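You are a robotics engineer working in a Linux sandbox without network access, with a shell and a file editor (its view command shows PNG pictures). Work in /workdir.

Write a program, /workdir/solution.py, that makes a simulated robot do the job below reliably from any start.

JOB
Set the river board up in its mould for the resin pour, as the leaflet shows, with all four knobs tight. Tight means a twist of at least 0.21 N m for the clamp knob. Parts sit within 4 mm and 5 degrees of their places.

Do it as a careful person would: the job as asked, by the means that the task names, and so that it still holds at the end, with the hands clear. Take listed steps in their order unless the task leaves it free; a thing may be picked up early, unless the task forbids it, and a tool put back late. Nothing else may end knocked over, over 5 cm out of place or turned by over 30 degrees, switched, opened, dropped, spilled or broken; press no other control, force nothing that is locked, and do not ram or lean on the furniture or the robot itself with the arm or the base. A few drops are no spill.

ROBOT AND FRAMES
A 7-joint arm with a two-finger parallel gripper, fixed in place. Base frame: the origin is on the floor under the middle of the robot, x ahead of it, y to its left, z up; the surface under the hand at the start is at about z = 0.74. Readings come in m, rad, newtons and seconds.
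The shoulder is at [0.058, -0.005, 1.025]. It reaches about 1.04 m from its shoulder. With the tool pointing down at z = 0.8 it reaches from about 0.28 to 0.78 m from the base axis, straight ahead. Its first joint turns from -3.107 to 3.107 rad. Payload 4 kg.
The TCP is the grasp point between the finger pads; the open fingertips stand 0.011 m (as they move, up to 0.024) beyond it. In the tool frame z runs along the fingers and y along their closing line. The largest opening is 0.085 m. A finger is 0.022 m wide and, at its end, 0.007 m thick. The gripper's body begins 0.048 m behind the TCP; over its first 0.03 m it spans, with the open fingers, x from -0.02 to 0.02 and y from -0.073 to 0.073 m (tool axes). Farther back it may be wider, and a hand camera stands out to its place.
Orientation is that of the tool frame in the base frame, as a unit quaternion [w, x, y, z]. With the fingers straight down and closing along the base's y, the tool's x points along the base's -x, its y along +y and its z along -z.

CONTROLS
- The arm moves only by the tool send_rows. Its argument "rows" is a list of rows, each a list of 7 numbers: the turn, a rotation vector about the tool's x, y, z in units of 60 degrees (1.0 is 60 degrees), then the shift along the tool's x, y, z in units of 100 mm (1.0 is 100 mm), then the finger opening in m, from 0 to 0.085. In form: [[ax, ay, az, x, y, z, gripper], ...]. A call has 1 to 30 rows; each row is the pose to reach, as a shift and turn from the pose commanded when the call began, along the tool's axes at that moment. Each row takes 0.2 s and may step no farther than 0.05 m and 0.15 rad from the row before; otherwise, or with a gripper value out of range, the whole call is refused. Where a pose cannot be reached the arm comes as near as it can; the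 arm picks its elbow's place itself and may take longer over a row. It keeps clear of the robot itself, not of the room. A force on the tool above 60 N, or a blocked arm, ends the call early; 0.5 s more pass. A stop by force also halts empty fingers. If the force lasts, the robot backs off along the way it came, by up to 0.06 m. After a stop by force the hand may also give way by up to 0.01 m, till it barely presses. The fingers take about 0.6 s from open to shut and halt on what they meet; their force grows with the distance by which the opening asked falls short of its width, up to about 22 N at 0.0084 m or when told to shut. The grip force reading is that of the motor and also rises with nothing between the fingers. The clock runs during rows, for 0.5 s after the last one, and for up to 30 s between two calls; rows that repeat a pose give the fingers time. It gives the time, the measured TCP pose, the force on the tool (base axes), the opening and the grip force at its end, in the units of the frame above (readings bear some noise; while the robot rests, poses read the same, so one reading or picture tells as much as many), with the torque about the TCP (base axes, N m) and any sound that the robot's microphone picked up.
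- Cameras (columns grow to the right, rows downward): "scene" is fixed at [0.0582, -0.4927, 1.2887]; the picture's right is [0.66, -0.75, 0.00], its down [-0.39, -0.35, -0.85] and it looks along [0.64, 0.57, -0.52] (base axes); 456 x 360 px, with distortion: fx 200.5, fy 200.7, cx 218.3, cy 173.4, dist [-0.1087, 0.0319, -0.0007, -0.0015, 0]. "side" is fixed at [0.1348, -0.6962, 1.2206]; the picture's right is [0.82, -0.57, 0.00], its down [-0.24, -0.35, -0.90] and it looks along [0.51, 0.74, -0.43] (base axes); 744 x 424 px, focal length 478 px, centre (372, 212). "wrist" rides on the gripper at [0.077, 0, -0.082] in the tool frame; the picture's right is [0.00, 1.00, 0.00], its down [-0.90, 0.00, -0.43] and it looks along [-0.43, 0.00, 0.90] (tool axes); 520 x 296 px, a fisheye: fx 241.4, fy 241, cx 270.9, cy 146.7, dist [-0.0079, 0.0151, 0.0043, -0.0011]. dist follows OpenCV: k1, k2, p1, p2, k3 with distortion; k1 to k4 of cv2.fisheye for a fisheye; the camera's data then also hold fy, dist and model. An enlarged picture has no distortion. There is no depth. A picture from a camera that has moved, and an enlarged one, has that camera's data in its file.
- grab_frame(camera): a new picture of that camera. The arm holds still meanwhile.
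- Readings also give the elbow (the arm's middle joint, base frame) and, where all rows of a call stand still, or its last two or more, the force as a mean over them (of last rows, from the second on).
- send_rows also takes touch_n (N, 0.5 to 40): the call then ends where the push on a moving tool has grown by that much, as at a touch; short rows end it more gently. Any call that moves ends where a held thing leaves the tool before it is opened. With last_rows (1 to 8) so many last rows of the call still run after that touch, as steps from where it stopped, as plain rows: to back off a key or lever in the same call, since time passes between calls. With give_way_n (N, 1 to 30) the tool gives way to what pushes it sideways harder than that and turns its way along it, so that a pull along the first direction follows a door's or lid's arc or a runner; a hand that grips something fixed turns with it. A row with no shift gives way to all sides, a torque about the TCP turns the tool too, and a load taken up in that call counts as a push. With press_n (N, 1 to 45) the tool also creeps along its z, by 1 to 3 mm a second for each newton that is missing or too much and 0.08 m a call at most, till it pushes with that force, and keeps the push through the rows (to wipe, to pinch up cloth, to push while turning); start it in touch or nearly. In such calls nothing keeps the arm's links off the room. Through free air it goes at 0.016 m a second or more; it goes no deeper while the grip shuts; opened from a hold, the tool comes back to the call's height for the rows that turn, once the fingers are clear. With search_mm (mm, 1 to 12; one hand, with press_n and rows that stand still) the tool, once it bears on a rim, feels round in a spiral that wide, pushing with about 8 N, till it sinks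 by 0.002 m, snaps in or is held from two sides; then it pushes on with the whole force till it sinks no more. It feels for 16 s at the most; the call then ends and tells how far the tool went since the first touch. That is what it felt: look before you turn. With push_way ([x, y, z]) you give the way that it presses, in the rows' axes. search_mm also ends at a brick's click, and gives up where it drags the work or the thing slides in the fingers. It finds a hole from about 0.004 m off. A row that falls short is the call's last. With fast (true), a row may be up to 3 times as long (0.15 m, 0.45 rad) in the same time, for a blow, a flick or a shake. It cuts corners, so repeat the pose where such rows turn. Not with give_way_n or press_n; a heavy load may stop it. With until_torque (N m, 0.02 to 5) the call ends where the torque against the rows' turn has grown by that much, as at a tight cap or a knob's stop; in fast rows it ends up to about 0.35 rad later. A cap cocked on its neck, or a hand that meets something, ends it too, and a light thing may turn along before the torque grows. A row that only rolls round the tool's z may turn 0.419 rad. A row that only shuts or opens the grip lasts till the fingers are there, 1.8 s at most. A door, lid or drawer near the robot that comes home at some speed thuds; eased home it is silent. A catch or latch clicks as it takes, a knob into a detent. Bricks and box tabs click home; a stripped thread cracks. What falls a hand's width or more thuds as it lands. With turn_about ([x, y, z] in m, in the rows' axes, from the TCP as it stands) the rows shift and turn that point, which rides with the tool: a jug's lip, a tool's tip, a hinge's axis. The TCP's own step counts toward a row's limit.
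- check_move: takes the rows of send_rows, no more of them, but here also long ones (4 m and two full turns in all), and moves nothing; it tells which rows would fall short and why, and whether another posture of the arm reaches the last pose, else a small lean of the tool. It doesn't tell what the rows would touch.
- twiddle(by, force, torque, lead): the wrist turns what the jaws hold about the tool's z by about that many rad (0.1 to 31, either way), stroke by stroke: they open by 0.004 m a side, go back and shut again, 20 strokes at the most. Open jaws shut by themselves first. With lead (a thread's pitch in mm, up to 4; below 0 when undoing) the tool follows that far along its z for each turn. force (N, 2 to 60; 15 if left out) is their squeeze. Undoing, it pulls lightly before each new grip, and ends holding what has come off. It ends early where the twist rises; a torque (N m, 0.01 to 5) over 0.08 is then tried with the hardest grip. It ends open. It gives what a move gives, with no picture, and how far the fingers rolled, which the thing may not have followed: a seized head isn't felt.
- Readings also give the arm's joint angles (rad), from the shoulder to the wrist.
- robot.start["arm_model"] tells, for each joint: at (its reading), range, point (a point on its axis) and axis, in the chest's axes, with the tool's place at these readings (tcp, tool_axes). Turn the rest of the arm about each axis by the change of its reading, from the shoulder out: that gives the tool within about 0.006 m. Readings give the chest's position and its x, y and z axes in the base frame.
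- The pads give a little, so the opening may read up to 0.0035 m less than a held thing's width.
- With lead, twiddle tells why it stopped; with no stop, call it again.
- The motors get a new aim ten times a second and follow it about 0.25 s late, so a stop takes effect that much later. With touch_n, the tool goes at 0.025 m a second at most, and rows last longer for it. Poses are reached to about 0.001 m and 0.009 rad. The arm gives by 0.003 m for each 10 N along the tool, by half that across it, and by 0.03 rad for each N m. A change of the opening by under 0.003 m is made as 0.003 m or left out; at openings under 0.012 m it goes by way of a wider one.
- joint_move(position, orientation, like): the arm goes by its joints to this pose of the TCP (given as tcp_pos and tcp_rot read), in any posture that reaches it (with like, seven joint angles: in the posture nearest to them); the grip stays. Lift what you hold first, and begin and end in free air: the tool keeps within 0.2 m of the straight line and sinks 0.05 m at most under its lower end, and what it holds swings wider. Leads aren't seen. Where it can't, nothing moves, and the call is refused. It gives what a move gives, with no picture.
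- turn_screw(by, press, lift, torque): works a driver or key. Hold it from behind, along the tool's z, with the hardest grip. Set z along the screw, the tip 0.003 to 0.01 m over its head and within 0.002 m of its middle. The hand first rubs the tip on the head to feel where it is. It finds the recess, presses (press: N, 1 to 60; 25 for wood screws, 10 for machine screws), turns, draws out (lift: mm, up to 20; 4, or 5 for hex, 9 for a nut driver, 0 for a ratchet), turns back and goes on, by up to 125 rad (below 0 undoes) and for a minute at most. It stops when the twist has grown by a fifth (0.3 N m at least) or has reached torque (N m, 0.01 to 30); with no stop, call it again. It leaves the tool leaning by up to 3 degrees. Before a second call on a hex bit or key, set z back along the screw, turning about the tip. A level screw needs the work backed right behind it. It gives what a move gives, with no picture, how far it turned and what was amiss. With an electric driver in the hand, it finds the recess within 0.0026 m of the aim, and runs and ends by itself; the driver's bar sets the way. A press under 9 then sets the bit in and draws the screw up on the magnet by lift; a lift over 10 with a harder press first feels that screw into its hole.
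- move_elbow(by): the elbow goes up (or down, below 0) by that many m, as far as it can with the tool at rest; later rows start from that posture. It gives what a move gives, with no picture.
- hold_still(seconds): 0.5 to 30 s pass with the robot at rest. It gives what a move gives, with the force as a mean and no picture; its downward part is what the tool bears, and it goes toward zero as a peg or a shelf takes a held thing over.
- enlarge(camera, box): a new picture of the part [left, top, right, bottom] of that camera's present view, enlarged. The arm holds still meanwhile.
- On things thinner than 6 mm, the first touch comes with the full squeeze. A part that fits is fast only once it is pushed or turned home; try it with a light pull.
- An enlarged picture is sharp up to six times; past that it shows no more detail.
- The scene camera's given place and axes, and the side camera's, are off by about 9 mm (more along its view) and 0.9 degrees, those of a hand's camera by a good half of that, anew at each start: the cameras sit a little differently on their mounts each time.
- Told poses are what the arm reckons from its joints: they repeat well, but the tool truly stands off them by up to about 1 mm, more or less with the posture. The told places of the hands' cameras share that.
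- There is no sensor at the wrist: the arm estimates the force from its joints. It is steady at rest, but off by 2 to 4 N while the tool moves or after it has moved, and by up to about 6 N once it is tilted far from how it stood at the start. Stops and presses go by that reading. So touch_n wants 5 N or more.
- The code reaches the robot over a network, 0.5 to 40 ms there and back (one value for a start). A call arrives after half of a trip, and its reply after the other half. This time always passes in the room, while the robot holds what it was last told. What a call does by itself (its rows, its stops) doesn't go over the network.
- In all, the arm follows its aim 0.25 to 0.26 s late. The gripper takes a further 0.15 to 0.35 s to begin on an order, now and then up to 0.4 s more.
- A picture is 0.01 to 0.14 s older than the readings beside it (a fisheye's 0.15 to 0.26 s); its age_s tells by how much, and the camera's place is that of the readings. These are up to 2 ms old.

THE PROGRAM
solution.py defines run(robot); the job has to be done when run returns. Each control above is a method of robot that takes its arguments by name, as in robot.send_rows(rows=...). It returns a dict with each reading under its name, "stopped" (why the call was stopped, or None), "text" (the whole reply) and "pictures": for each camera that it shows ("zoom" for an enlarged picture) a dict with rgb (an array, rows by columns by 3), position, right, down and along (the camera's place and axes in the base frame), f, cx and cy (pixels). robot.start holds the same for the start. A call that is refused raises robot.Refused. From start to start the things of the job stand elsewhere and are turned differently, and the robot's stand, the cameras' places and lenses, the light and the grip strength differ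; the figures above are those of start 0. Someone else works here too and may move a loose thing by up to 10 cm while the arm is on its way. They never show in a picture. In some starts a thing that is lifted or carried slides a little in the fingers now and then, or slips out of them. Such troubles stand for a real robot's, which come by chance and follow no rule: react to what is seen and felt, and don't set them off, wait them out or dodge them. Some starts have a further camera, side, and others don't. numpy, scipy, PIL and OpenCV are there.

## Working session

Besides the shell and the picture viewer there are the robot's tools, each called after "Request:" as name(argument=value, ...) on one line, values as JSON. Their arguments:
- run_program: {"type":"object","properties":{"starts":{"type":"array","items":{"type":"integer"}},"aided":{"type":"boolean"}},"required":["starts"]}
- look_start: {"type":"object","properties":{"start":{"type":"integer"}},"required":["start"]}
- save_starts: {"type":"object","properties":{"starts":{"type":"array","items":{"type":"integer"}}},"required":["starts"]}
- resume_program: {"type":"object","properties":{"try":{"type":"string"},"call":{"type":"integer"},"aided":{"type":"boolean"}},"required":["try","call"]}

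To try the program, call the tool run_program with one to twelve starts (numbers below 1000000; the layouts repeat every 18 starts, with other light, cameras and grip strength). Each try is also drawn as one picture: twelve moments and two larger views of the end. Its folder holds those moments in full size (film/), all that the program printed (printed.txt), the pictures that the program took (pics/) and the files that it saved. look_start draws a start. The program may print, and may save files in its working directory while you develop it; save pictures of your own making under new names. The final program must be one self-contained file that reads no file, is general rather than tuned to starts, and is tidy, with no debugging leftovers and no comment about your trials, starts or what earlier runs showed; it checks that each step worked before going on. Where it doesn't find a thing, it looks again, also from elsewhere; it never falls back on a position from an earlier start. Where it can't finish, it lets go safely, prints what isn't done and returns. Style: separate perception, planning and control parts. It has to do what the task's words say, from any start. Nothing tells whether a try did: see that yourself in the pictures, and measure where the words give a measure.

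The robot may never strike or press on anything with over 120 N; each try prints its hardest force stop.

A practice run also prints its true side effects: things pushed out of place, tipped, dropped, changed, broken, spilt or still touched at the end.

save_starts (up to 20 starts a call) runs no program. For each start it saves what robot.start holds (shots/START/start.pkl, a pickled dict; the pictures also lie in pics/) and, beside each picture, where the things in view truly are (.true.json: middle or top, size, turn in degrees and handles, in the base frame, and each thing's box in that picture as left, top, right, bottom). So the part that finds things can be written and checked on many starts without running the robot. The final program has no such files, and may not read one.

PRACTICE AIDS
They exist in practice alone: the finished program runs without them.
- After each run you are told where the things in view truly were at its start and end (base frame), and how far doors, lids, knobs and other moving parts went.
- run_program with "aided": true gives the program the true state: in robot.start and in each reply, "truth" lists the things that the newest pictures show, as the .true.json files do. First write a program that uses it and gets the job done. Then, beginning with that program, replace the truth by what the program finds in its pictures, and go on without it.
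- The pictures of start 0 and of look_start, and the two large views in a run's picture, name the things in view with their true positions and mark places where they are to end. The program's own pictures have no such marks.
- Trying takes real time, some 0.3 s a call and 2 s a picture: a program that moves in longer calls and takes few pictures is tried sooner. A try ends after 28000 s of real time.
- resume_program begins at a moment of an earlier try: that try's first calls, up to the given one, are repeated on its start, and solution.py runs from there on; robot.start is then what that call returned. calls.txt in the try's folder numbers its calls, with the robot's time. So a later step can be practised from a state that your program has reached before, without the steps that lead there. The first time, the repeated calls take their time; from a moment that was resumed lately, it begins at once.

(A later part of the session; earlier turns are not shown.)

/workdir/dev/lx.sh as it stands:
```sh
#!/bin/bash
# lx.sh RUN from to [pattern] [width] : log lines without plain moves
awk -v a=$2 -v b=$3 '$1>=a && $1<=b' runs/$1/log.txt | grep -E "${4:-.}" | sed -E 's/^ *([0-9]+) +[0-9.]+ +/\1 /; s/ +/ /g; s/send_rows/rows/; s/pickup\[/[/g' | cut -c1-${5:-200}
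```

View /workdir/runs/040_start7033/film.png

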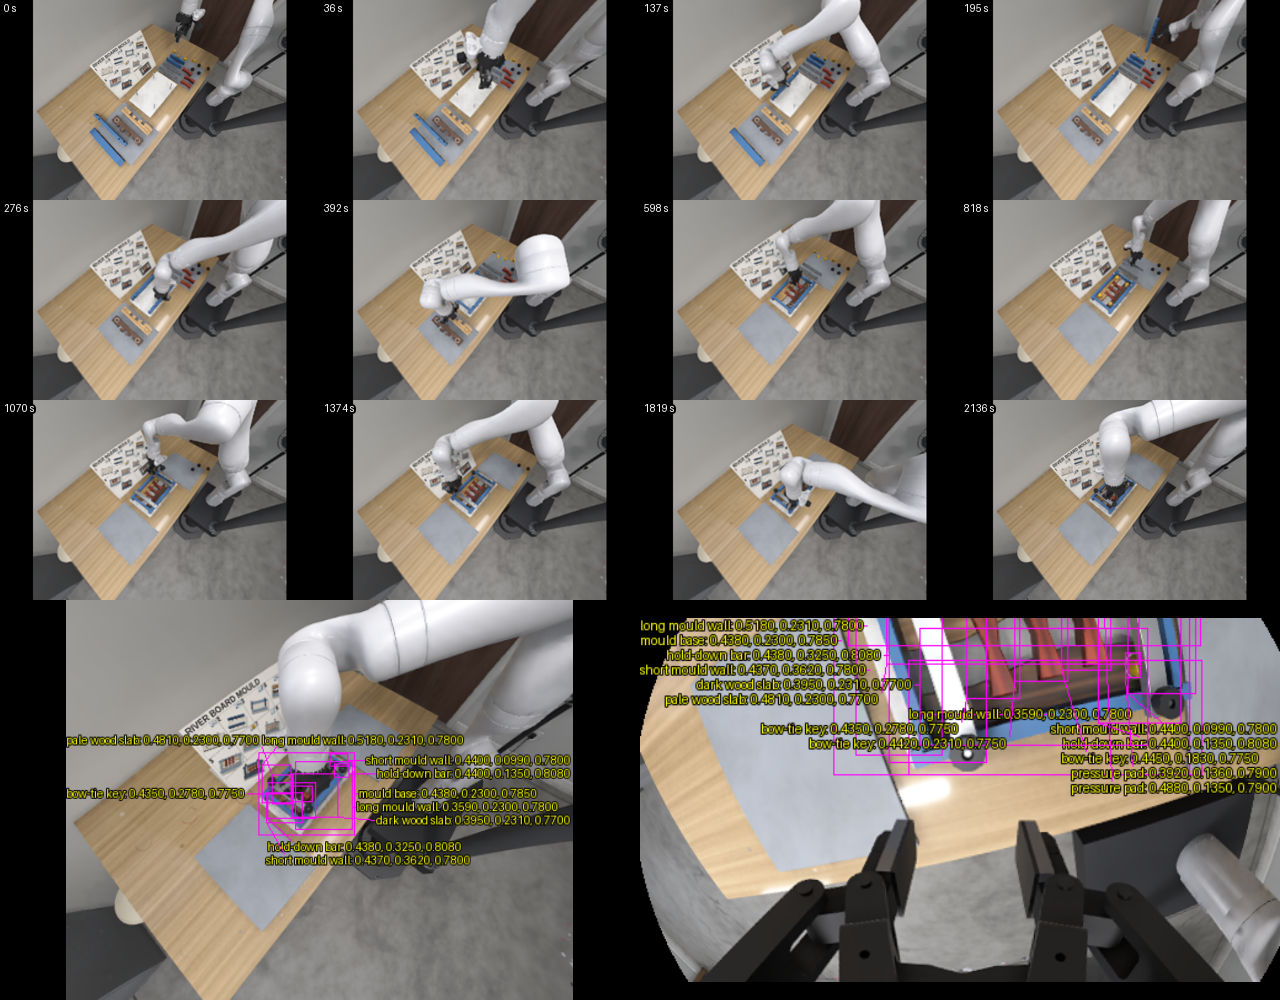

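```bash
cd /workdir && bash dev/lx.sh 040_start7033 1 175 2>&1 | cut -c1-190 | head -120
```

```text
1 . rows 2 {'touch_n': 15} (455.5 -60.7 1120.4 | 180.0 0.1 180.0) w85.3 F [ 1.5 2.1 -0.1] q [1.4 1.4 1.8 2.6] 
2 . joint_move 0 (402.0 -77.9 1237.5 | 128.6 10.3 169.9) w85.3 F [ 2.2 0.5 -0.5] q [1. 1.4 1.8 1.9] 
3 . joint_move 0 (394.4 -39.1 1272.0 | 82.5 7.4 161.5) w85.3 F [ 0.9 0.3 -1.5] q [0.7 1.3 1.7 1.3] 
4 . joint_move 0 (450.0 -23.4 1219.6 | 38.7 -0.5 165.1) w85.3 F [0.5 0.6 0.4] q [0.3 1.3 1.7 0.6] 
5 . joint_move 0 (509.2 -69.5 1119.8 | -9.1 -0.1 -180.0) w85.3 F [2.3 0.3 0. ] q [0. 1.2 1.6 0. ] 
5 > survey [0] 
6 . rows 6 (399.6 -230.8 1096.5 | -34.7 -10.0 179.8) w85.3 F [ 0.4 0.7 -0.6] q [0.2 1.6 1.3 0. ] 
9 . rows 7 (520.0 -406.9 1089.1 | -41.9 -17.9 179.9) w85.3 F [ 0.1 1.9 -1.4] q [0.3 1.1 1.2 0.1] 
12 . rows 10 (664.5 -124.1 1089.1 | -12.2 -18.3 180.0) w85.3 F [2.1 1.6 0.2] q [0.1 1.1 1.2 0. ] 
15 . rows 10 (646.6 191.4 1088.8 | 18.1 -18.1 179.9) w85.3 F [ 1.9 0.2 -1.8] q [-0.1 1.1 1.2 -0. ] 
18 . rows 10 (474.0 456.9 1088.5 | 48.1 -17.9 179.8) w85.3 F [3.3 0.2 0.1] q [-0.2 1.1 1.2 -0.1] 
21 . rows 6 (354.2 291.9 1096.6 | 45.0 -9.9 180.0) w85.3 F [-0.2 1.2 -0.4] q [-0.2 1.6 1.3 -0. ] 
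24 . rows 9 (471.5 38.0 1096.7 | 5.1 -10.2 -179.9) w85.3 F [ 1.8 0.1 -1.5] q [0.1 1.6 1.3 0. ] 
26 < search base -> [base(440.2 239.3 753.7 | 89.8 -0.1 -0.0)q0.74] 2.0s
27 . rows 7 (390.6 208.5 988.7 | 32.1 -12.2 180.0) w85.3 F [ 2.3 0. -0.4] q [-0.1 2. 0.9 -0. ] 
30 . rows 5 (499.2 276.8 873.5 | 32.2 0.0 179.9) w85.3 F [-0.6 1.8 -0.4] q [-0.1 1.5 1. -0.1] 
32 < calibrate -> base(438.2 229.8 760.1 | 90.5 0.0 -0.0)q0.80 
32 < search long wall -> [long wall(487.1 619.0 768.9 | -179.5 -0.1 -0.0)q0.66 long wall(433.7 711.0 749.1 | -1.1 -0.0 90.0)q0.53] 19.5s
32 < search pale slab -> [pale slab(396.6 467.3 759.0 | -1.3 0.0 0.0)q0.65] 3.2s
32 < search dark slab -> [dark slab(398.4 552.7 758.4 | -1.3 0.0 0.1)q0.67] 3.9s
32 < search bar -> [bar(460.5 -34.2 757.4 | -0.1 -0.1 -6.0)q0.62 bar(460.3 21.7 756.7 | -0.0 -0.0 -0.0)q0.58] 10.2s
32 < search short wall -> [short wall(480.3 -88.2 768.3 | 0.0 -0.0 -0.1)q0.62 short wall(480.3 -143.1 769.0 | -0.0 -0.0 0.0)q0.60] 2.0s
32 < search key -> [key(289.5 -33.1 763.5 | -0.0 0.0 -0.0)q0.77 key(341.5 -87.3 763.8 | 173.6 0.0 0.0)q0.76 key(289.4 21.8 763.9 | -0.0 -0.0 -0.0)q0.72] 1.8s
32 < search pad -> [pad(430.2 -202.0 758.5 | 3.8 0.0 0.0)q0.71 pad(496.2 -188.2 758.8 | 9.2 0.0 -0.0)q0.71 pad(558.3 -219.7 759.1 | 2.9 -0.0 -0.0)q0.70 pad(363.5 -248.7 752.3 | 85.9 -90.0 0.
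32 < search knob -> [knob(298.2 -217.8 760.9 | -0.1 -0.0 0.0)q0.66 knob(320.7 -142.3 761.7 | -2.3 -0.0 -0.0)q0.62 knob(260.4 -142.1 761.2 | -177.6 0.0 0.0)q0.62 knob(217.4 -248.5 755.2 | -24
32 > fill [slot long wall[ 0. 79.]] 
32 > inspect [long wall(487.1 619.0 768.9 | -179.5 -0.1 -0.0)q0.66 0] 
33 . rows 11 (421.9 592.7 987.8 | 55.6 -12.0 179.8) w85.3 F [ 1.5 1.1 -1.2] q [-0.2 0.8 1.3 -0.1] 
36 . rows 2 (487.3 548.5 987.3 | 55.8 -11.9 179.9) w85.3 F [1.6 1.1 0.6] q [-0.2 0.7 1.3 0. ] 
38 review [v35 v38] long wall(487.0 619.3 768.7 | -179.4 -0.0 0.1)q0.66 gone [] 0.7s
38 < transfer long wall(487.0 619.3 768.7 | -179.4 -0.0 0.1)q0.66 -> transfer[[(5.0 0.0 18.6 | 0.0 15.0 180.0) w18.0 b26 o40.0 c1.31] goal(517.2 230.5 780.1 | 90.5 0.0 -0.0) o28.0 c1.32] 
38 > pick [long wall(487.0 619.3 768.7 | -179.4 -0.0 0.1)q0.66 [(5.0 0.0 18.6 | 0.0 15.0 180.0) w18.0 b26 o40.0 c1.31] [v35 v38]] 
39 . rows 1 (487.7 547.7 987.0 | 55.6 -11.9 179.8) w40.0 F [2.1 1.1 0.5] q [-0.2 0.7 1.3 0. ] 
40 . rows 20 (481.7 589.7 902.3 | 124.4 2.8 169.0) w40.0 F [3.1 0.8 0.2] q [-0.3 0.6 1.3 1.1] 
41 . rows 16 (469.3 619.3 835.7 | -179.1 15.2 -179.7) w40.0 F [ 1.2 1.6 -0.7] q [-0.4 0.5 1.3 1.9] 
44 . rows 1 (473.3 619.4 821.3 | -179.2 14.7 -179.4) w40.0 F [ 1.9 1. -0.6] q [-0.4 0.5 1.3 1.9] 
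45 . rows 9 {'touch_n': 8} (482.3 619.6 787.2 | -179.2 14.7 -179.4) w40.0 F [ 1. 0.4 -0.9] q [-0.4 0.5 1.3 1.9] 
46 . rows 1 (482.3 619.7 787.3 | -179.2 14.7 -179.4) w18.1 F [ 1.1 0.4 -0.7] q [-0.4 0.5 1.3 1.9] 
47 . rows 5 (482.0 619.6 839.7 | -179.2 14.7 -179.4) w18.1 F [ 2.1 1.1 -2.6] q [-0.4 0.4 1.4 2. ] 
47 > insert [slot long wall[ 0. 79.] transfer[[(5.0 0.0 18.6 | 0.0 15.0 180.0) w18.0 b26 o40.0 c1.31] goal(517.2 230.5 780.1 | 90.5 0.0 -0.0) o28.0 c1.32]] 
48 . rows 20 (512.0 300.0 954.6 | 105.8 14.0 -179.4) w18.1 F [ 0.5 1.8 -2.4] q [-0.2 1.2 1.4 1. ] 
49 . rows 4 (487.1 235.7 892.9 | 90.6 15.1 179.8) w18.1 F [-0.4 0.4 -1.5] q [-0.1 1.4 1.2 0.8] 
51 < in_hand -> long wall(0.6 0.1 20.9 | 0.1 14.7 180.0)q0.68 
51 moved 1.0 0.1 2.3 -0.0 -0.3 0.1 0.68
51 guides [0.59]
52 . rows 1 (516.9 235.2 883.0 | 90.4 14.7 180.0) w18.1 F [-0.8 1.1 -1.1] q [-0.1 1.4 1.2 0.8] 
52 > lower [(517.0 235.1 800.6 | 90.6 14.7 -180.0) 0.0710] 
53 . rows 2 (517.5 235.1 875.0 | 90.4 14.7 -179.9) w18.1 F [-1. 1.3 -0.1] q [-0.1 1.4 1.2 0.8] 
54 . rows 20 {'touch_n': 10} (517.0 235.3 803.2 | 90.4 14.6 -179.9) w18.1 F [0.9 0.8 0.5] q [-0.1 1.4 1. 0.8] stopped in row 20: TOUCH 
54 < lower -> 0.0026 
54 > work_in [(517.1 230.4 780.2 | 90.5 0.0 0.0) 10] 
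55 . rows 2 {'press_n': 10, 'search_mm': 3} (517.3 236.4 803.0 | 91.2 15.0 -179.9) w18.1 F [-0.1 0.8 1.2] q [-0.1 1.4 1.1 0.8] stopped in row 2: it sank and bears again, or is held from two 
57 < in_hand -> long wall(0.8 0.1 21.2 | 0.3 14.8 180.0)q0.50 1.6s
57 moved 0.1 0.0 0.2 0.0 0.1 0.2 0.50
57 < work_in -> 0.0027 1.6s
57 > release [0.0280] 
58 . rows 1 (517.3 236.4 803.0 | 91.2 15.0 -179.9) w28.4 F [0.5 0.9 0.8] q [-0.1 1.4 1.1 0.8] 
59 . rows 4 (517.2 249.7 851.0 | 91.2 15.0 -179.9) w28.4 F [ 0. 1.8 -0.3] q [-0.1 1.4 1.2 0.8] 
59 > look_at_mould [0] 
60 . rows 10 (367.0 234.0 984.3 | 31.2 -12.1 -179.7) w28.4 F [ 2.2 -0.2 0.7] q [-0. 2. 0.8 -0.1] 
63 . rows 2 (408.8 165.1 984.0 | 31.5 -11.9 -179.5) w28.4 F [ 2.5 -0.7 -0.2] q [0. 2. 0.8 0.2] 
65 < find_at slot long wall[ 0. 79.] -> long wall(517.4 231.1 780.8 | 90.9 -0.0 -0.1)q0.74
65 > fill [slot long wall[ 0. -79.]] 
65 > inspect [long wall(433.9 711.3 749.4 | -1.1 -0.0 90.0)q0.61 0] 
66 . rows 16 (372.6 677.6 969.6 | 62.5 -12.3 179.9) w28.4 F [ 2.9 1.7 -0.8] q [-0.1 0.3 1.5 -0.1] 
69 . rows 3 (442.3 641.2 968.0 | 62.5 -12.1 179.9) w28.4 F [ 1.4 0. -0.7] q [-0.1 0.3 1.5 0.1] 
71 review [v68 v71] long wall(433.6 711.2 749.7 | 178.9 -0.0 -90.0)q0.85 gone [] 0.3s
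71 < staging long wall(433.6 711.2 749.7 | 178.9 -0.0 -90.0)q0.85 -> transfer[[(19.4 -19.4 -0.0 | -135.0 0.0 90.0) w40.0 b9 o62.0 c6.26] goal(480.0 -320.0 890.0 | -90.0 -90.0 0.0) o50.0 c10.
71 > pick [long wall(433.6 711.2 749.7 | 178.9 -0.0 -90.0)q0.85 [(19.4 -19.4 -0.0 | -135.0 0.0 90.0) w40.0 b9 o62.0 c6.26] [v68 v71]] 
72 . rows 1 (442.3 641.3 968.1 | 62.5 -12.1 179.9) w62.4 F [ 1.3 0.2 -0.5] q [-0.1 0.3 1.5 0.1] 
73 . rows 14 (377.7 713.5 806.6 | -1.3 -44.9 -179.4) w62.4 F [3.1 0.7 0.1] q [ 0.4 0.4 1.3 -1.6] 
76 . rows 2 (402.0 712.1 781.8 | -1.2 -44.8 -179.7) w62.4 F [2.6 1.3 0. ] q [ 0.4 0.3 1.3 -1.5] 
77 . rows 5 {'touch_n': 8} (414.3 712.1 769.8 | -1.1 -44.8 -179.8) w62.4 F [2.5 1.4 0.3] q [ 0.4 0.3 1.3 -1.5] 
78 . rows 1 (413.8 712.7 771.6 | -1.1 -44.8 -179.8) w40.0 F [2.6 0.6 3. ] q [ 0.4 0.3 1.3 -1.5] 
79 . rows 5 (413.6 711.9 830.2 | -1.2 -44.8 -179.7) w40.0 F [ 2.4 0.4 -2.3] q [ 0.4 0.3 1.3 -1.5] 
79 > set_down [(480.0 -320.0 890.0 | -90.0 -90.0 0.0) 0.0500] 
80 . rows 20 (522.9 216.9 1117.5 | -53.5 2.2 -177.1) w40.0 F [ 1. 0.1 -2.5] q [ 0.4 1.1 1.6 -1.2] 
81 . rows 20 (497.5 -81.3 1118.5 | -122.0 34.3 -173.9) w40.0 F [ 3.8 -0.8 -3.5] q [ 0.6 1.6 1.4 -1.3] 
82 . rows 14 (458.6 -320.1 939.2 | 179.9 45.0 179.7) w40.0 F [ 3.4 -0.3 -2.9] q [ 0.8 2.1 1.1 -0.9] 
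84 < in_hand -> long wall(2.1 -0.0 34.5 | 180.0 44.7 89.9)q0.86 
84 moved 3.4 -0.0 4.9 0.1 0.3 0.0 0.86
84 > lower [(456.9 -320.0 915.8 | -180.0 45.3 180.0) 0.0040] 
85 . rows 2 (457.3 -319.6 923.4 | 179.7 45.0 179.6) w40.0 F [ 4.5 0.1 -2.3] q [ 0.8 2.1 1.1 -0.9] 
86 . rows 7 {'touch_n': 10} (457.6 -319.3 913.7 | -180.0 45.4 179.8) w40.0 F [2.2 1.9 6.2] q [ 0.8 2.1 1.1 -0.8] 
86 < lower -> -0.0021 
86 > release [0.0500] 
87 . rows 1 (457.7 -319.2 913.2 | -180.0 45.4 179.8) w50.5 F [ 3.7 0.6 -0.5] q [ 0.8 2.1 1.1 -0.8] 
88 . rows 4 (421.2 -320.2 944.0 | -179.9 45.4 179.9) w50.5 F [5.2 0.1 0.2] q [ 0.8 2.1 1.1 -0.8] 
88 > inspect [long wall(480.7 -319.2 887.9 | -105.2 -89.8 15.3)q0.86] 
89 . move_elbow 0 {'by': 0.2} (421.6 -320.3 943.6 | -179.9 45.4 179.9) w50.5 F [4.2 0.8 0.2] q [ 0.4 2.1 0.9 -0.9] 
90 . rows 20 (385.9 -201.8 1027.0 | -81.1 -11.6 -159.0) w50.5 F [ 0.6 0.8 -0.3] q [ 0.2 2.1 0.7 -0.6] 
91 . rows 9 (393.6 -200.6 1063.1 | -37.9 -35.9 179.9) w50.5 F [3.2 2. 0.1] q [ 0.1 2.2 0.6 -0.4] 
94 . rows 2 (344.0 -264.4 1063.0 | -37.8 -35.8 -179.8) w50.5 F [ 0.8 0.7 -1.3] q [0.4 2.2 0.5 0. ] 
96 review [v93 v96] long wall(480.3 -318.5 890.7 | -31.6 89.9 -122.0)q0.67 gone [] 0.6s
96 < staging long wall(480.3 -318.5 890.7 | -31.6 89.9 -122.0)q0.67 -> transfer[[(-17.2 0.0 17.2 | 0.0 -45.0 180.0) w18.0 b31 o40.0 c3.90] goal(760.0 -180.0 760.0 | 30.0 0.0 0.0) o28.0 c4.99
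96 > pick [long wall(480.3 -318.5 890.7 | -31.6 89.9 -122.0)q0.67 [(-17.2 0.0 17.2 | 0.0 -45.0 180.0) w18.0 b31 o40.0 c3.90] [v93 v96]] 
97 . rows 1 (344.3 -264.5 1063.3 | -37.9 -35.8 180.0) w40.5 F [ 1.2 1.2 -1. ] q [0.4 2.2 0.5 0. ] 
98 . rows 20 (383.8 -239.6 997.9 | 64.5 33.4 167.6) w40.5 F [-0.9 1.1 0.4] q [0.2 2. 1. 1. ] 
99 . rows 5 (480.5 -266.2 941.9 | 90.4 45.2 -179.9) w40.5 F [-1.5 2.9 -0.2] q [0.2 1.9 0.9 1.1] 
102 . rows 1 (480.6 -273.3 935.0 | 90.3 45.2 179.9) w40.5 F [-2.3 2.6 1.4] q [0.2 1.9 0.8 1. ] 
103 . rows 10 {'touch_n': 8} (480.9 -301.4 907.7 | 90.2 45.3 179.9) w40.5 F [-1.5 3. 1. ] q [0.3 1.9 0.7 1. ] 
104 . rows 1 (480.9 -301.4 907.8 | 90.3 45.2 179.9) w18.1 F [-1.6 2.8 1.1] q [0.3 1.9 0.7 1. ] 
105 . rows 5 (480.7 -301.3 967.2 | 90.4 44.9 -180.0) w18.1 F [-1.7 2.3 -2.4] q [0.2 1.8 0.9 1.2] 
105 > set_down [(760.0 -180.0 760.0 | 30.0 0.0 0.0) 0.0280] 
106 . rows 20 (746.4 -188.5 806.7 | 30.1 -44.8 -180.0) w18.1 F [ 3.9 0.5 -2. ] q [-0.4 1.3 0.6 1.8] 
108 < in_hand -> long wall(0.3 0.2 24.1 | -0.4 -44.8 -179.9)q0.85 
108 moved 0.4 0.2 0.1 0.1 0.1 -0.4 0.85
108 > lower [(745.0 -188.4 776.8 | 29.5 -44.8 -179.7) 0.0040] 
109 . rows 3 (745.3 -188.8 784.3 | 29.5 -44.8 -179.9) w18.1 F [ 3.5 -1.4 -2.5] q [-0.4 1.3 0.5 1.8] 
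110 . rows 7 {'touch_n': 10} (746.3 -188.8 777.1 | 29.5 -45.1 -179.9) w18.1 F [ 4.4 -1.4 -0.7] q [-0.4 1.3 0.5 1.8] stopped in row 7: TOUCH 
110 < lower -> 0.0003 
110 > release [0.0280] 
111 . rows 1 (745.4 -188.8 776.6 | 29.3 -44.8 -179.3) w28.4 F [ 3.7 -1.8 -0.3] q [-0.4 1.3 0.5 1.8] 
112 . rows 4 (715.1 -205.5 813.2 | 29.3 -44.9 -179.3) w28.4 F [ 3.8 -0.4 -1.5] q [-0.4 1.4 0.6 1.8] 
112 > inspect [long wall(761.4 -180.4 760.4 | 29.9 -0.4 -0.1)q0.85] 
113 . rows 11 (715.5 -127.2 978.5 | -14.6 -11.9 -179.9) w28.4 F [ 2. 0.8 -0.2] q [0.5 1. 1.3 0.1] 
116 . rows 2 (695.0 -203.5 979.1 | -14.6 -11.9 -179.8) w28.4 F [0.5 1.2 0.2] q [0.5 1. 1.3 0.3] 
118 review [v115 v118] long wall(762.2 -179.3 760.7 | 29.9 -0.0 -0.1)q0.66 gone [] 0.3s
118 < transfer long wall(762.2 -179.3 760.7 | 29.9 -0.0 -0.1)q0.66 -> transfer[[(-20.0 0.0 24.3 | 0.0 0.0 180.0) w18.0 b20 o40.0 c0.41] goal(359.3 229.2 780.2 | -89.5 -0.0 -0.0) o28.0 c0.74]
118 > pick [long wall(762.2 -179.3 760.7 | 29.9 -0.0 -0.1)q0.66 [(-20.0 0.0 24.3 | 0.0 0.0 180.0) w18.0 b20 o40.0 c0.41] [v115 v118]] 
```

```bash
cd /workdir && bash dev/lx.sh 040_start7033 118 185 2>&1 | cut -c1-170 | head -90; cat dev/show.py; sed -n 1,80p src/2_models.py
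```

```text
118 review [v115 v118] long wall(762.2 -179.3 760.7 | 29.9 -0.0 -0.1)q0.66 gone [] 0.3s
118 < transfer long wall(762.2 -179.3 760.7 | 29.9 -0.0 -0.1)q0.66 -> transfer[[(-20.0 0.0 24.3 | 0.0 0.0 180.0) w18.0 b20 o40.0 c0.41] goal(359.3 229.2 780.2 | -89.5 -0.
118 > pick [long wall(762.2 -179.3 760.7 | 29.9 -0.0 -0.1)q0.66 [(-20.0 0.0 24.3 | 0.0 0.0 180.0) w18.0 b20 o40.0 c0.41] [v115 v118]] 
119 . rows 1 (695.4 -204.6 978.4 | -14.7 -11.9 -179.9) w40.5 F [1. 1.1 0.2] q [0.5 1. 1.3 0.3] 
120 . rows 8 (745.5 -189.5 836.1 | 30.0 -0.2 -179.8) w40.5 F [0.9 1.1 0.3] q [0.3 0.4 1.5 0.9] 
123 . rows 2 (745.2 -188.9 813.5 | 29.9 0.1 179.6) w40.5 F [1.5 0.8 0.7] q [0.3 0.5 1.5 0.9] 
124 . rows 7 {'touch_n': 8} (744.8 -189.3 784.9 | 29.9 0.2 179.6) w40.5 F [1.3 0.9 0.6] q [0.3 0.5 1.4 0.9] 
125 . rows 1 (744.9 -189.3 785.1 | 29.9 0.1 179.6) w18.1 F [1.1 1.1 0.7] q [0.3 0.5 1.4 0.9] 
126 . rows 5 (745.0 -189.3 844.7 | 29.9 -0.2 179.7) w18.1 F [ 1.4 0. -2.8] q [0.3 0.4 1.5 0.9] 
126 > insert [slot long wall[ 0. -79.] transfer[[(-20.0 0.0 24.3 | 0.0 0.0 180.0) w18.0 b20 o40.0 c0.41] goal(359.3 229.2 780.2 | -89.5 -0.0 -0.0) o28.0 c0.74]] 
127 . rows 20 (385.8 188.1 1061.1 | -71.6 0.2 -179.7) w18.1 F [ 0.6 0.8 -1.4] q [ 0.6 1.6 1.3 -1.7] 
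128 . rows 5 (389.7 249.4 899.8 | -89.5 0.2 179.9) w18.1 F [ 1.7 0.9 -2.2] q [ 0.5 1.9 0.9 -1.9] 
130 < in_hand -> long wall(19.8 0.1 24.2 | 0.0 0.2 -180.0)q0.82 
130 moved 0.0 0.1 0.1 0.0 -0.0 0.0 0.82
130 guides [0.53]
131 . rows 1 (361.4 249.1 888.5 | -89.5 0.2 179.9) w18.1 F [ 0.2 1.3 -1.9] q [ 0.5 1.9 0.8 -2. ] 
131 > lower [(360.5 249.1 804.4 | -89.5 0.2 180.0) 0.0710] 
132 . rows 2 (361.6 249.3 880.9 | -89.5 0.2 179.9) w18.1 F [ 0.3 0.9 -1.6] q [ 0.5 2. 0.8 -2. ] 
133 . rows 2 (360.8 248.9 880.2 | -89.5 0.2 179.9) w18.1 F [ 0. 1.2 -1.6] q [ 0.5 2. 0.8 -2. ] 
134 . rows 20 {'touch_n': 10} (361.3 249.3 876.1 | -89.5 0.2 179.9) w18.1 F [ 0.8 1.2 -0.6] q [ 0.5 2. 0.8 -2. ] stopped in row 6: TOUCH 
134 < lower -> 0.0717 
134 > work_in [(360.6 229.4 780.2 | -89.5 -0.0 0.0) 10] 
135 . rows 2 {'press_n': 10, 'search_mm': 3} (360.3 249.6 860.7 | -89.4 -0.3 179.5) w18.1 F [ 0. 1.5 -2.5] q [ 0.5 2. 0.8 -1.9] stopped in row 2: it sank and bears again,
137 < in_hand -> long wall(19.8 0.0 24.4 | 0.1 0.1 180.0)q0.82 
137 moved 0.0 -0.0 0.2 -0.0 -0.1 0.1 0.82
137 < work_in -> 0.0574 
137 > straighten [] {'at_top': False}
138 . rows 1 {'touch_n': 12} (360.1 249.3 861.2 | -89.5 0.1 179.8) w18.1 F [-0.5 1.4 -2.2] q [ 0.5 2. 0.8 -1.9] 
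138 > work_in [(360.6 229.4 780.2 | -89.5 -0.0 0.0) 15] 
139 . rows 2 {'press_n': 15, 'search_mm': 3} (358.8 249.2 805.0 | -89.5 -1.1 179.9) w18.1 F [ 0.8 1.2 -3.4] q [ 0.4 2. 0.6 -1.9] stopped in row 2: it sank and bears again
141 < in_hand -> long wall(19.8 0.0 24.6 | 0.2 -0.1 180.0)q0.78 
141 moved -0.0 -0.0 0.2 -0.0 -0.2 0.0 0.78
141 < work_in -> 0.0031 
141 > release [0.0280] 
142 . rows 1 (359.1 249.4 805.0 | -89.5 -1.1 180.0) w28.4 F [ 0.5 1.3 -0.2] q [ 0.4 2. 0.6 -1.9] 
143 . rows 4 (359.2 250.1 854.9 | -89.5 -1.1 180.0) w28.4 F [ 0.8 0.7 -0.4] q [ 0.5 2. 0.8 -2. ] 
143 > look_at_mould [0] 
144 . rows 20 (369.1 234.1 985.0 | 31.3 -11.9 -180.0) w28.4 F [ 2.1 -0.1 0.2] q [ 0.1 2. 0.8 -0.1] 
147 . rows 2 (410.3 165.5 984.8 | 31.1 -12.0 -179.9) w28.4 F [ 1.7 0.7 -0.2] q [0.2 2. 0.9 0.2] 
149 < find_at slot long wall[ 0. -79.] -> long wall(359.4 228.9 781.0 | -89.6 -0.0 0.0)q0.71
149 > fill [slot short wall[131. 0.]] 
149 > inspect [short wall(480.3 -88.2 768.3 | 0.0 -0.0 -0.1)q0.62 0] 
150 . rows 7 (431.5 -36.8 930.6 | -12.1 -12.0 -180.0) w28.4 F [2.1 1. 0.3] q [ 0.4 2.1 0.7 -0. ] 
153 . rows 2 (414.5 -115.3 931.0 | -12.1 -12.1 -179.9) w28.4 F [ 1.2 0.9 -1.3] q [0.4 2.1 0.7 0.3] 
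155 review [v152 v155] short wall(480.6 -87.9 767.8 | 0.0 0.0 -0.1)q0.65 gone [] 1.0s
155 < transfer short wall(480.6 -87.9 767.8 | 0.0 0.0 -0.1)q0.65 -> transfer[[(0.0 0.0 19.4 | 0.0 0.0 180.0) w12.0 b25 o34.0 c0.02] goal(439.9 99.0 780.2 | 0.8 0.0 -0.0) 
155 > pick [short wall(480.6 -87.9 767.8 | 0.0 0.0 -0.1)q0.65 [(0.0 0.0 19.4 | 0.0 0.0 180.0) w12.0 b25 o34.0 c0.02] [v152 v155]] 
156 . rows 1 (414.8 -114.8 930.8 | -12.1 -12.0 179.9) w34.3 F [ 1.3 1.6 -1.2] q [0.4 2.1 0.7 0.3] 
157 . rows 4 (481.3 -87.2 837.0 | 0.1 -0.1 179.7) w34.3 F [2.9 0.1 0.2] q [0.4 1.9 0.7 0.5] 
160 . rows 1 (480.7 -87.8 820.8 | 0.1 0.3 179.7) w34.3 F [ 1.5 0.2 -0.1] q [0.4 1.9 0.7 0.5] 
161 . rows 9 {'touch_n': 8} (480.1 -87.8 786.9 | 0.1 0.3 179.7) w34.3 F [ 2.4 1.5 -0.6] q [0.3 1.9 0.6 0.5] 
162 . rows 1 (479.9 -87.7 788.1 | 0.1 0.3 179.7) w11.9 F [ 1.8 1.7 -0.5] q [0.3 1.9 0.6 0.5] 
163 . rows 5 (480.1 -87.8 839.9 | 0.1 0.5 179.7) w11.9 F [ 1.8 0.8 -0.3] q [0.4 1.9 0.8 0.5] 
163 > insert [slot short wall[131. 0.] transfer[[(0.0 0.0 19.4 | 0.0 0.0 180.0) w12.0 b25 o34.0 c0.02] goal(439.9 99.0 780.2 | 0.8 0.0 -0.0) o22.0 c0.07]] 
164 . rows 8 (414.9 129.4 896.1 | 0.9 -0.2 179.9) w11.9 F [ 1.2 0. -1.2] q [ 0.4 2. 0.8 -0.1] 
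166 < in_hand -> short wall(-0.0 0.1 20.5 | 0.0 -0.0 -180.0)q0.78 
166 moved 0.1 0.1 0.1 0.0 -0.1 0.0 0.78
166 guides [0.85 0.8 0.61]
167 . rows 1 (440.2 100.3 883.4 | 0.9 -0.1 179.9) w11.9 F [ 0.2 0.7 -1.5] q [ 0.4 1.9 0.8 -0. ] 
167 > lower [(439.9 99.4 800.8 | 0.7 -0.0 180.0) 0.0400] 
168 . rows 3 (440.3 99.8 844.9 | 0.8 -0.2 179.9) w11.9 F [ 1.2 0.6 -0.3] q [0.3 2. 0.7 0. ] 
169 . rows 16 {'touch_n': 10} (440.8 99.5 804.1 | 0.9 0.1 179.9) w11.9 F [ 0.6 0.8 -0.6] q [0.3 2. 0.6 0. ] stopped in row 15: TOUCH 
169 < lower -> 0.0033 
169 > work_in [(439.9 99.3 780.2 | 0.7 0.0 -0.0) 10] 
170 . rows 2 {'press_n': 10, 'search_mm': 3} (440.4 99.1 803.2 | -0.9 -0.7 -180.0) w11.9 F [-2.3 3.4 8.9] q [0.3 2. 0.6 0. ] clock: 330.9 | tcp_pos: [0.4404, 0.0991, 0.80
171 . joint_move 0 (440.3 99.1 803.2 | -0.7 -0.7 179.9) w11.9 F [1.7 0.6 1.3] q [0.3 2. 0.6 0. ] 
173 < in_hand -> short wall(0.5 -0.0 20.8 | -0.2 -0.1 180.0)q0.69 
173 moved 0.5 -0.1 0.2 -0.0 -0.1 -0.2 0.69
173 < work_in -> 0.0030 
173 > release [0.0220] 
174 . rows 1 (440.3 99.1 803.2 | -0.7 -0.7 179.9) w21.9 F [1.9 0.5 0.8] q [0.3 2. 0.6 0. ] 
175 . rows 4 (440.0 99.1 853.4 | -0.7 -0.8 -180.0) w21.9 F [ 0.6 1.3 -1. ] q [ 0.3 2. 0.7 -0. ] 
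175 > look_at_mould [0] 
176 . rows 7 (367.4 234.3 985.4 | 31.5 -12.1 -179.8) w21.9 F [1.7 1.1 0.1] q [ 0.2 2. 0.8 -0.1] 
179 . rows 2 (409.9 165.2 984.9 | 31.4 -12.0 -179.7) w21.9 F [ 1.2 0.4 -0.2] q [0.3 2. 0.9 0.2] 
181 < find_at slot short wall[131. 0.] -> short wall(441.5 98.6 780.1 | -0.3 0.0 -0.0)q0.84
181 > fill [slot short wall[-131. 0.]] 
181 > inspect [short wall(480.3 -143.1 769.0 | -0.0 -0.0 0.0)q0.60 0] 
182 . rows 8 (438.0 -86.0 931.1 | -19.5 -12.1 -179.9) w21.9 F [ 2. 1.5 -1. ] q [0.6 2.1 0.7 0.1] 
185 . move_elbow 0 {'by': 0.2} (438.3 -85.8 931.4 | -19.5 -12.1 180.0) w21.9 F [ 2. 1.5 -1. ] q [0.6 2.1 0.7 0.1] 
# show.py run cols size n1 n2 ... (n+ : draw the scene as known at the next picture; n- : no overlay)
from util import *
R=recs(sys.argv[1]); ns=sorted(R); ims=[]
for a in sys.argv[4:]:
    n=int(a.strip('+-')); n=min(ns,key=lambda x:abs(x-n)); v=R[n].view()
    sc=R[ns[min(ns.index(n)+1,len(ns)-1)] if a.endswith('+') else n].scene()
    ims.append(show(sc,v,[] if a.endswith('-') else None))
grid(ims,int(sys.argv[2]),size=int(sys.argv[3]))


# ======================================================================================
# Models (measures in mm)
# ======================================================================================

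# Colours: the middle and the spread of log(red / green), log(blue / green) and log(brightness).
WHITE = (0.0, -0.02, 5.40), (0.09, 0.09, 0.45)
GREY = (-0.01, 0.02, 4.75), (0.07, 0.08, 0.45)
STEEL = (0.0, 0.01, 5.00), (0.08, 0.09, 0.80)
BLACK = (0.0, 0.0, 3.80), (0.11, 0.11, 0.65)
BRASS = (0.22, -0.75, 4.20), (0.14, 0.27, 0.90)
BLUE = (-0.38, 0.33, 4.40), (0.21, 0.17, 0.90)
DARK_WOOD = (0.22, -0.14, 4.20), (0.13, 0.10, 0.65)
PALE_WOOD = (0.21, -0.36, 4.95), (0.10, 0.14, 0.65)
RED = (0.60, -0.12, 4.35), (0.23, 0.14, 0.80)
YELLOW = (0.20, -1.03, 4.80), (0.20, 0.33, 0.95)

TOLD_MOUNT = spin(90 * DEG * Z, (0.0769, 0, -0.0812)) @ spin(-25.5 * DEG * X)
MAX_OPENING = 0.085

FINGER_PAD = Shape([Solid([(-11, -37.5), (11, -37.5), (11, -5), (10.3, -2.5), (8.5, -0.7), (6, 0), (-6, 0),
                           (-8.5, -0.7), (-10.3, -2.5), (-11, -5)], [(0, -6.5), (0, 0)])], spacing=1.5)
FINGER_BACK = Shape([block((-8, 8), (6.5, 13), (-38, -7)), block((-14, 14), (2, 20), (-60, -38)),
                     block((-14, 14), (20, 35), (-60, -42))], spacing=20)
PALM = Shape([block((-20, 20), (-42, 42), (-100, -48)), block((-20, 20), (-75, 75), (-100, -55))], spacing=20)
WRIST = Shape([block((-56, -30), (-18, 18), (-122, -80)), block((30, 99), (-25, 25), (-122, -81)),
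               block((30, 78), (-46, 46), (-168, -133)), Solid(circle(84, sides=12), [(0, -350), (0, -94)])],
              spacing=20)
COLUMN = Shape([Solid(circle(150, sides=12), [(0, -300), (0, 60)])], spacing=12)     # the robot, about its shoulder


def fingertip(opening):
    """How far the fingertips stand beyond the TCP: the fingers swing on links of 57 mm."""
    return np.sqrt(0.0572 ** 2 - (opening / 2 - 0.005) ** 2) - 0.0328


def gripper(opening):
    """The gripper's bodies in the tool frame: two pads, two finger backs and the palm."""
    fingers = [spin(turn * Z) @ shift((0, opening / 2, fingertip(opening))) for turn in (0, np.pi)]
    return ([Body(FINGER_PAD, finger @ spin(90 * DEG * X)) for finger in fingers]
            + [Body(FINGER_BACK, finger) for finger in fingers] + [Body(PALM, np.eye(4))])


def hand(opening):
    return gripper(opening) + [Body(WRIST, np.eye(4))]


@dataclass(eq=False)
class Kind:
    """A kind of thing. Its length runs along x, and z points up when it stands as in the mould."""
    name: str
    shape: Shape
    count: int = 1
    same: tuple = (np.eye(4),)       # the turns that leave it as it was
    rests: tuple = (Z,)              # the directions that may point up when it lies about
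    holds: tuple = (0,)              # where along x it can be gripped
    is_round: bool = False


HALF_TURN = {name: spin(np.pi * axis) for name, axis in zip("xyz", (X, Y, Z))}
ANY_WAY_ROUND = (np.eye(4), *HALF_TURN.values())
ROUND = tuple(spin(angle * DEG * Z) for angle in range(0, 360, 15))

STUDS = [(x, y) for y in (79, -79) for x in (95, -95)]
NOTCHES = (-48, 0, 48)
PALE_NOTCH_FLOORS, DARK_NOTCH_FLOORS = (28, 22, 18.8), (21.5, 27.5, 30.7)
SLAB_BACK = 22.4
THREAD_PITCH, THREAD_LENGTH = 1.25, 8.5


def slab(colour, side, bank, floors):
    """A slab whose straight edge lies on that side of x. Its bank (x, width) and the floors of
    its dovetail notches are measured from that edge."""
    xs, widths = np.array(bank, float).T
    outline = [(124, 0), (-124, 0)] + [point for point in bank if min(abs(point[0] - x) for x in NOTCHES) > 12]
    for x, floor in zip(NOTCHES, floors):
        left, right = np.interp((x - 10.5, x + 10.5), xs, widths)
        at = next(i for i, point in enumerate(outline) if i > 1 and point[0] > x)
        outline[at:at] = [(x - 13 + (left - floor) / 8, left), (x - 13, floor),
```

```bash
cd /workdir && sed -n 80,150p src/2_models.py; python dev/show.py 040_start7033 2 800 146- 149- 178- 181-
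```

```text
        outline[at:at] = [(x - 13 + (left - floor) / 8, left), (x - 13, floor),
                          (x + 13, floor), (x + 13 - (right - floor) / 8, right)]
    outline = [(x, side * (SLAB_BACK - width)) for x, width in outline][::side]
    rings = [(diameter, x, 0, 10) for diameter in (25.2, 28.6) for x in (-95, 95)]
    return Shape([prism(outline, 20)], colour, rings)


def holes(diameter, pitch, height):
    return [(diameter, x * pitch / 2, 0, z * height / 2) for x in (-1, 1) for z in (-1, 1)]


ALONG = (0, 20, -20, 40, -40, 60, -60)
BASE = Kind("base", Shape([block((-165, 165), (-100, 100), (-20, 0))]
                          + [Solid(circle(8, stud, 16), [(0, 0), (0, 70), (1, 71)]) for stud in STUDS],
                          WHITE, spacing=4), same=(np.eye(4), HALF_TURN["z"]))
TRAYS = [Kind("tray", Shape([prism(rectangle(330, width), 8)], GREY, spacing=4), same=ANY_WAY_ROUND)
         for width in (270, 260)]
LEAFLET = Kind("leaflet", Shape([prism(rectangle(420, 297), 4)], WHITE, spacing=6),
               rests=(np.array([0, np.cos(30 * DEG), np.sin(30 * DEG)]),))
LONG_WALL = Kind("long wall", Shape([prism([
    (-150, -9), (150, -9), (150, 9), (137.4, 9), (137.4, 4), (124.6, 4), (124.6, 9),
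    (-124.6, 9), (-124.6, 4), (-137.4, 4), (-137.4, 9), (-150, 9)], 40)], BLUE, holes(9, 190, 40)),
    2, (np.eye(4), HALF_TURN["y"]), (Z, Y, -Y), ALONG)
SHORT_WALL = Kind("short wall", Shape([prism(rectangle(148.8, 12), 40, 1)], BLUE), 2, ANY_WAY_ROUND, (Z, Y), ALONG)
PALE_SLAB = Kind("pale slab", slab(PALE_WOOD, 1, [
    (-124, 49.4), (-117, 50.4), (-100, 53.8), (-86, 54.2), (-74, 54.8), (-66, 53.8), (-58, 51.6), (-37.5, 47.8),
    (-24, 44), (-10.5, 42.4), (10.5, 40.7), (20, 41.2), (30, 40.9), (37.5, 41.7), (58, 42.5), (76, 43.9),
    (93, 42.1), (109, 43.1), (124, 43.1)], PALE_NOTCH_FLOORS), rests=(Z, -Z, -Y, Y), holds=(24, -24))
DARK_SLAB = Kind("dark slab", slab(DARK_WOOD, -1, [
    (-124, 44.6), (-117, 43.8), (-107, 42), (-91, 41), (-82, 39.2), (-75, 38.4), (-66, 39.4), (-59, 39.7),
    (-37.5, 42.9), (-30, 44.9), (-20, 46.5), (-10.5, 49.7), (10, 52.3), (25, 53.8), (32, 53.2), (37.5, 52.2),
    (58.5, 50.6), (67, 49), (76, 48), (88, 48.4), (101, 47.2), (111, 48.1), (118, 48.5), (124, 47.7)],
    DARK_NOTCH_FLOORS), rests=(Z, -Z, Y, -Y), holds=(24, -24))
KEY = Kind("key", Shape([prism([(-44, -12.2), (0, -6), (44, -12.2), (44, 12.2), (0, 6), (-44, 12.2)], 30, 0.8)],
                        RED, spacing=2), 3, ANY_WAY_ROUND, (Z, Y), (0, 15, -15, 30, -30))
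PAD = Kind("pad", Shape([prism(circle(23.7), 19.7)], YELLOW, spacing=2), 4,
           ROUND + tuple(turn @ HALF_TURN["x"] for turn in ROUND), (Z, X), is_round=True)
BAR = Kind("bar", Shape([prism(rectangle(191.4, 21.4), 15.6)], STEEL, holes(10, 158, 15.6)),
           2, ANY_WAY_ROUND, (Z, Y), ALONG[:5])
KNOB = Kind("knob", Shape([prism(circle(29.1), 14), Solid(circle(16), [(0, -13), (0, -7)])], (BLACK, BRASS),
                          [(10, 0, 0, 7), (8, 0, 0, -13)], spacing=2), 4, ROUND, (Z, X, -Z), is_round=True)
KIT = (LONG_WALL, PALE_SLAB, DARK_SLAB, BAR, SHORT_WALL, KEY, PAD, KNOB)


@dataclass(eq=False)
class Slot:
    """A part's place in the mould's frame."""
    kind: Kind
    pose: np.ndarray
    entry: float                     # how far above where it is set down the part meets what guides it
    guides: tuple                    # the kinds of part that guide its ends
    stroke: np.ndarray               # how far it is pushed or screwed after it has been set down


def slot_at(kind, x, y, z, yaw, entry, guides=(), stroke=0 * Z):
    return Slot(kind, spin(yaw * DEG * Z, np.array([x, y, z]) * MM), entry * MM, guides, stroke * MM)


SLABS = (PALE_SLAB, DARK_SLAB)
STEPS = {
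    "long walls": [slot_at(LONG_WALL, 0, 79, 20, 180, 71), slot_at(LONG_WALL, 0, -79, 20, 0, 71)],
    "short walls": [slot_at(SHORT_WALL, x, 0, 20, 90, 40, (LONG_WALL,)) for x in (131, -131)],
    "slabs": [slot_at(kind, 0, side * 47.2, 10, 0, 40, (SHORT_WALL,), side * 19 * Y)
              for kind, side in zip(SLABS, (1, -1))],
    "keys": [slot_at(KEY, NOTCHES[i], (DARK_NOTCH_FLOORS[i] - PALE_NOTCH_FLOORS[i]) / 2, 15, 90, 20, SLABS)
             for i in (1, 0, 2)],
    "pads": [slot_at(PAD, x, y, 30, 0, 20, SLABS) for y in (47.2, -47.2) for x in (95, -95)],
    "bars": [slot_at(BAR, x, 0, 48, 90, 31, (LONG_WALL,)) for x in (95, -95)],
    "knobs": [slot_at(KNOB, x, y, 69, 0, 6.5, (LONG_WALL,), -THREAD_LENGTH * Z) for x, y in STUDS],
}
```

View /workdir/tmp/m.png

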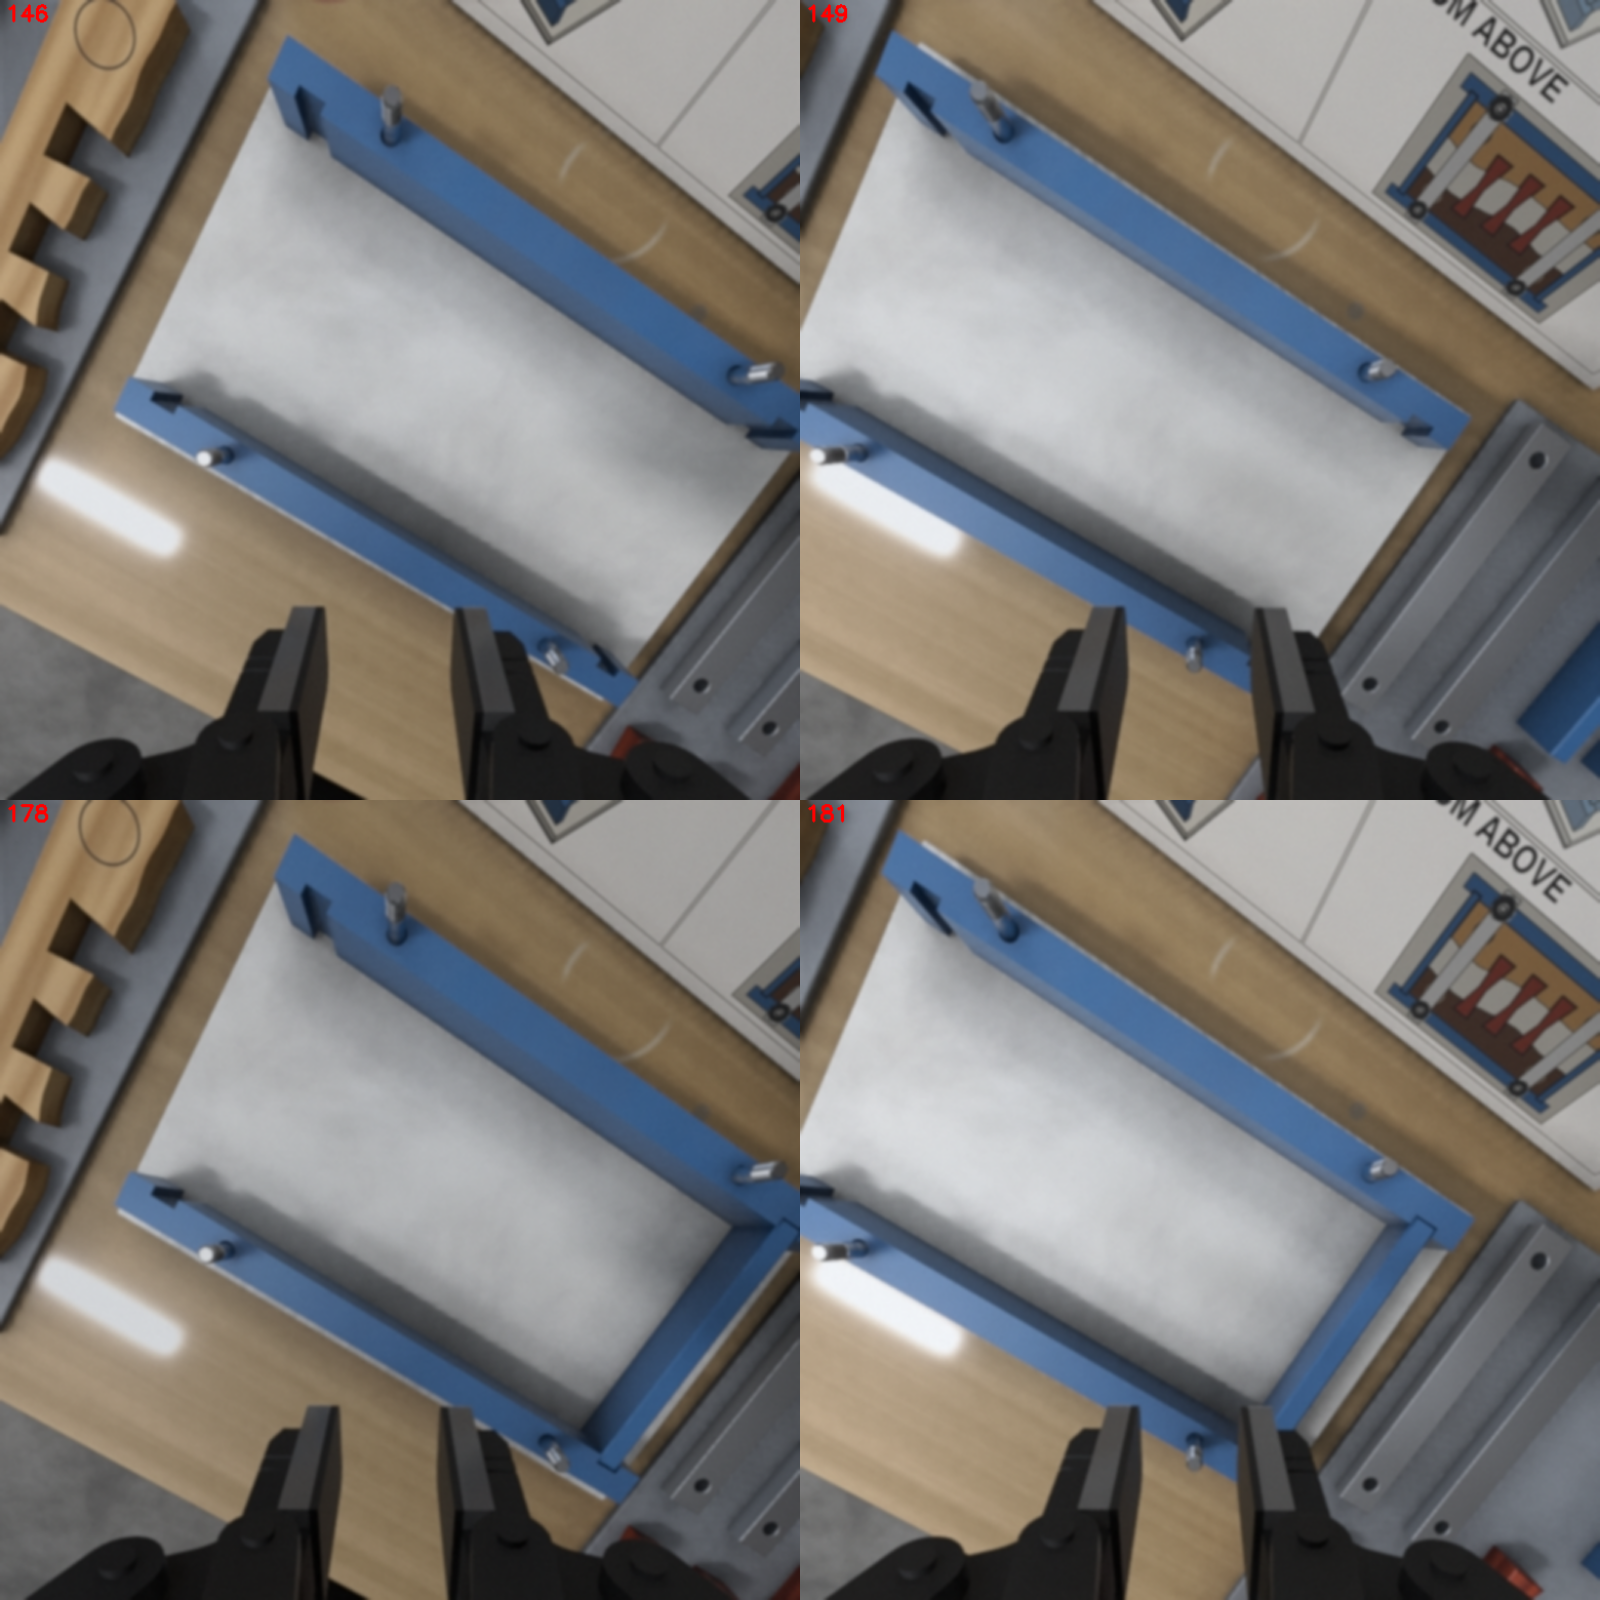

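```bash
cd /workdir && python dev/show.py 040_start7033 2 800 35- 38- 115- 118-
```

```text
(no output)
```

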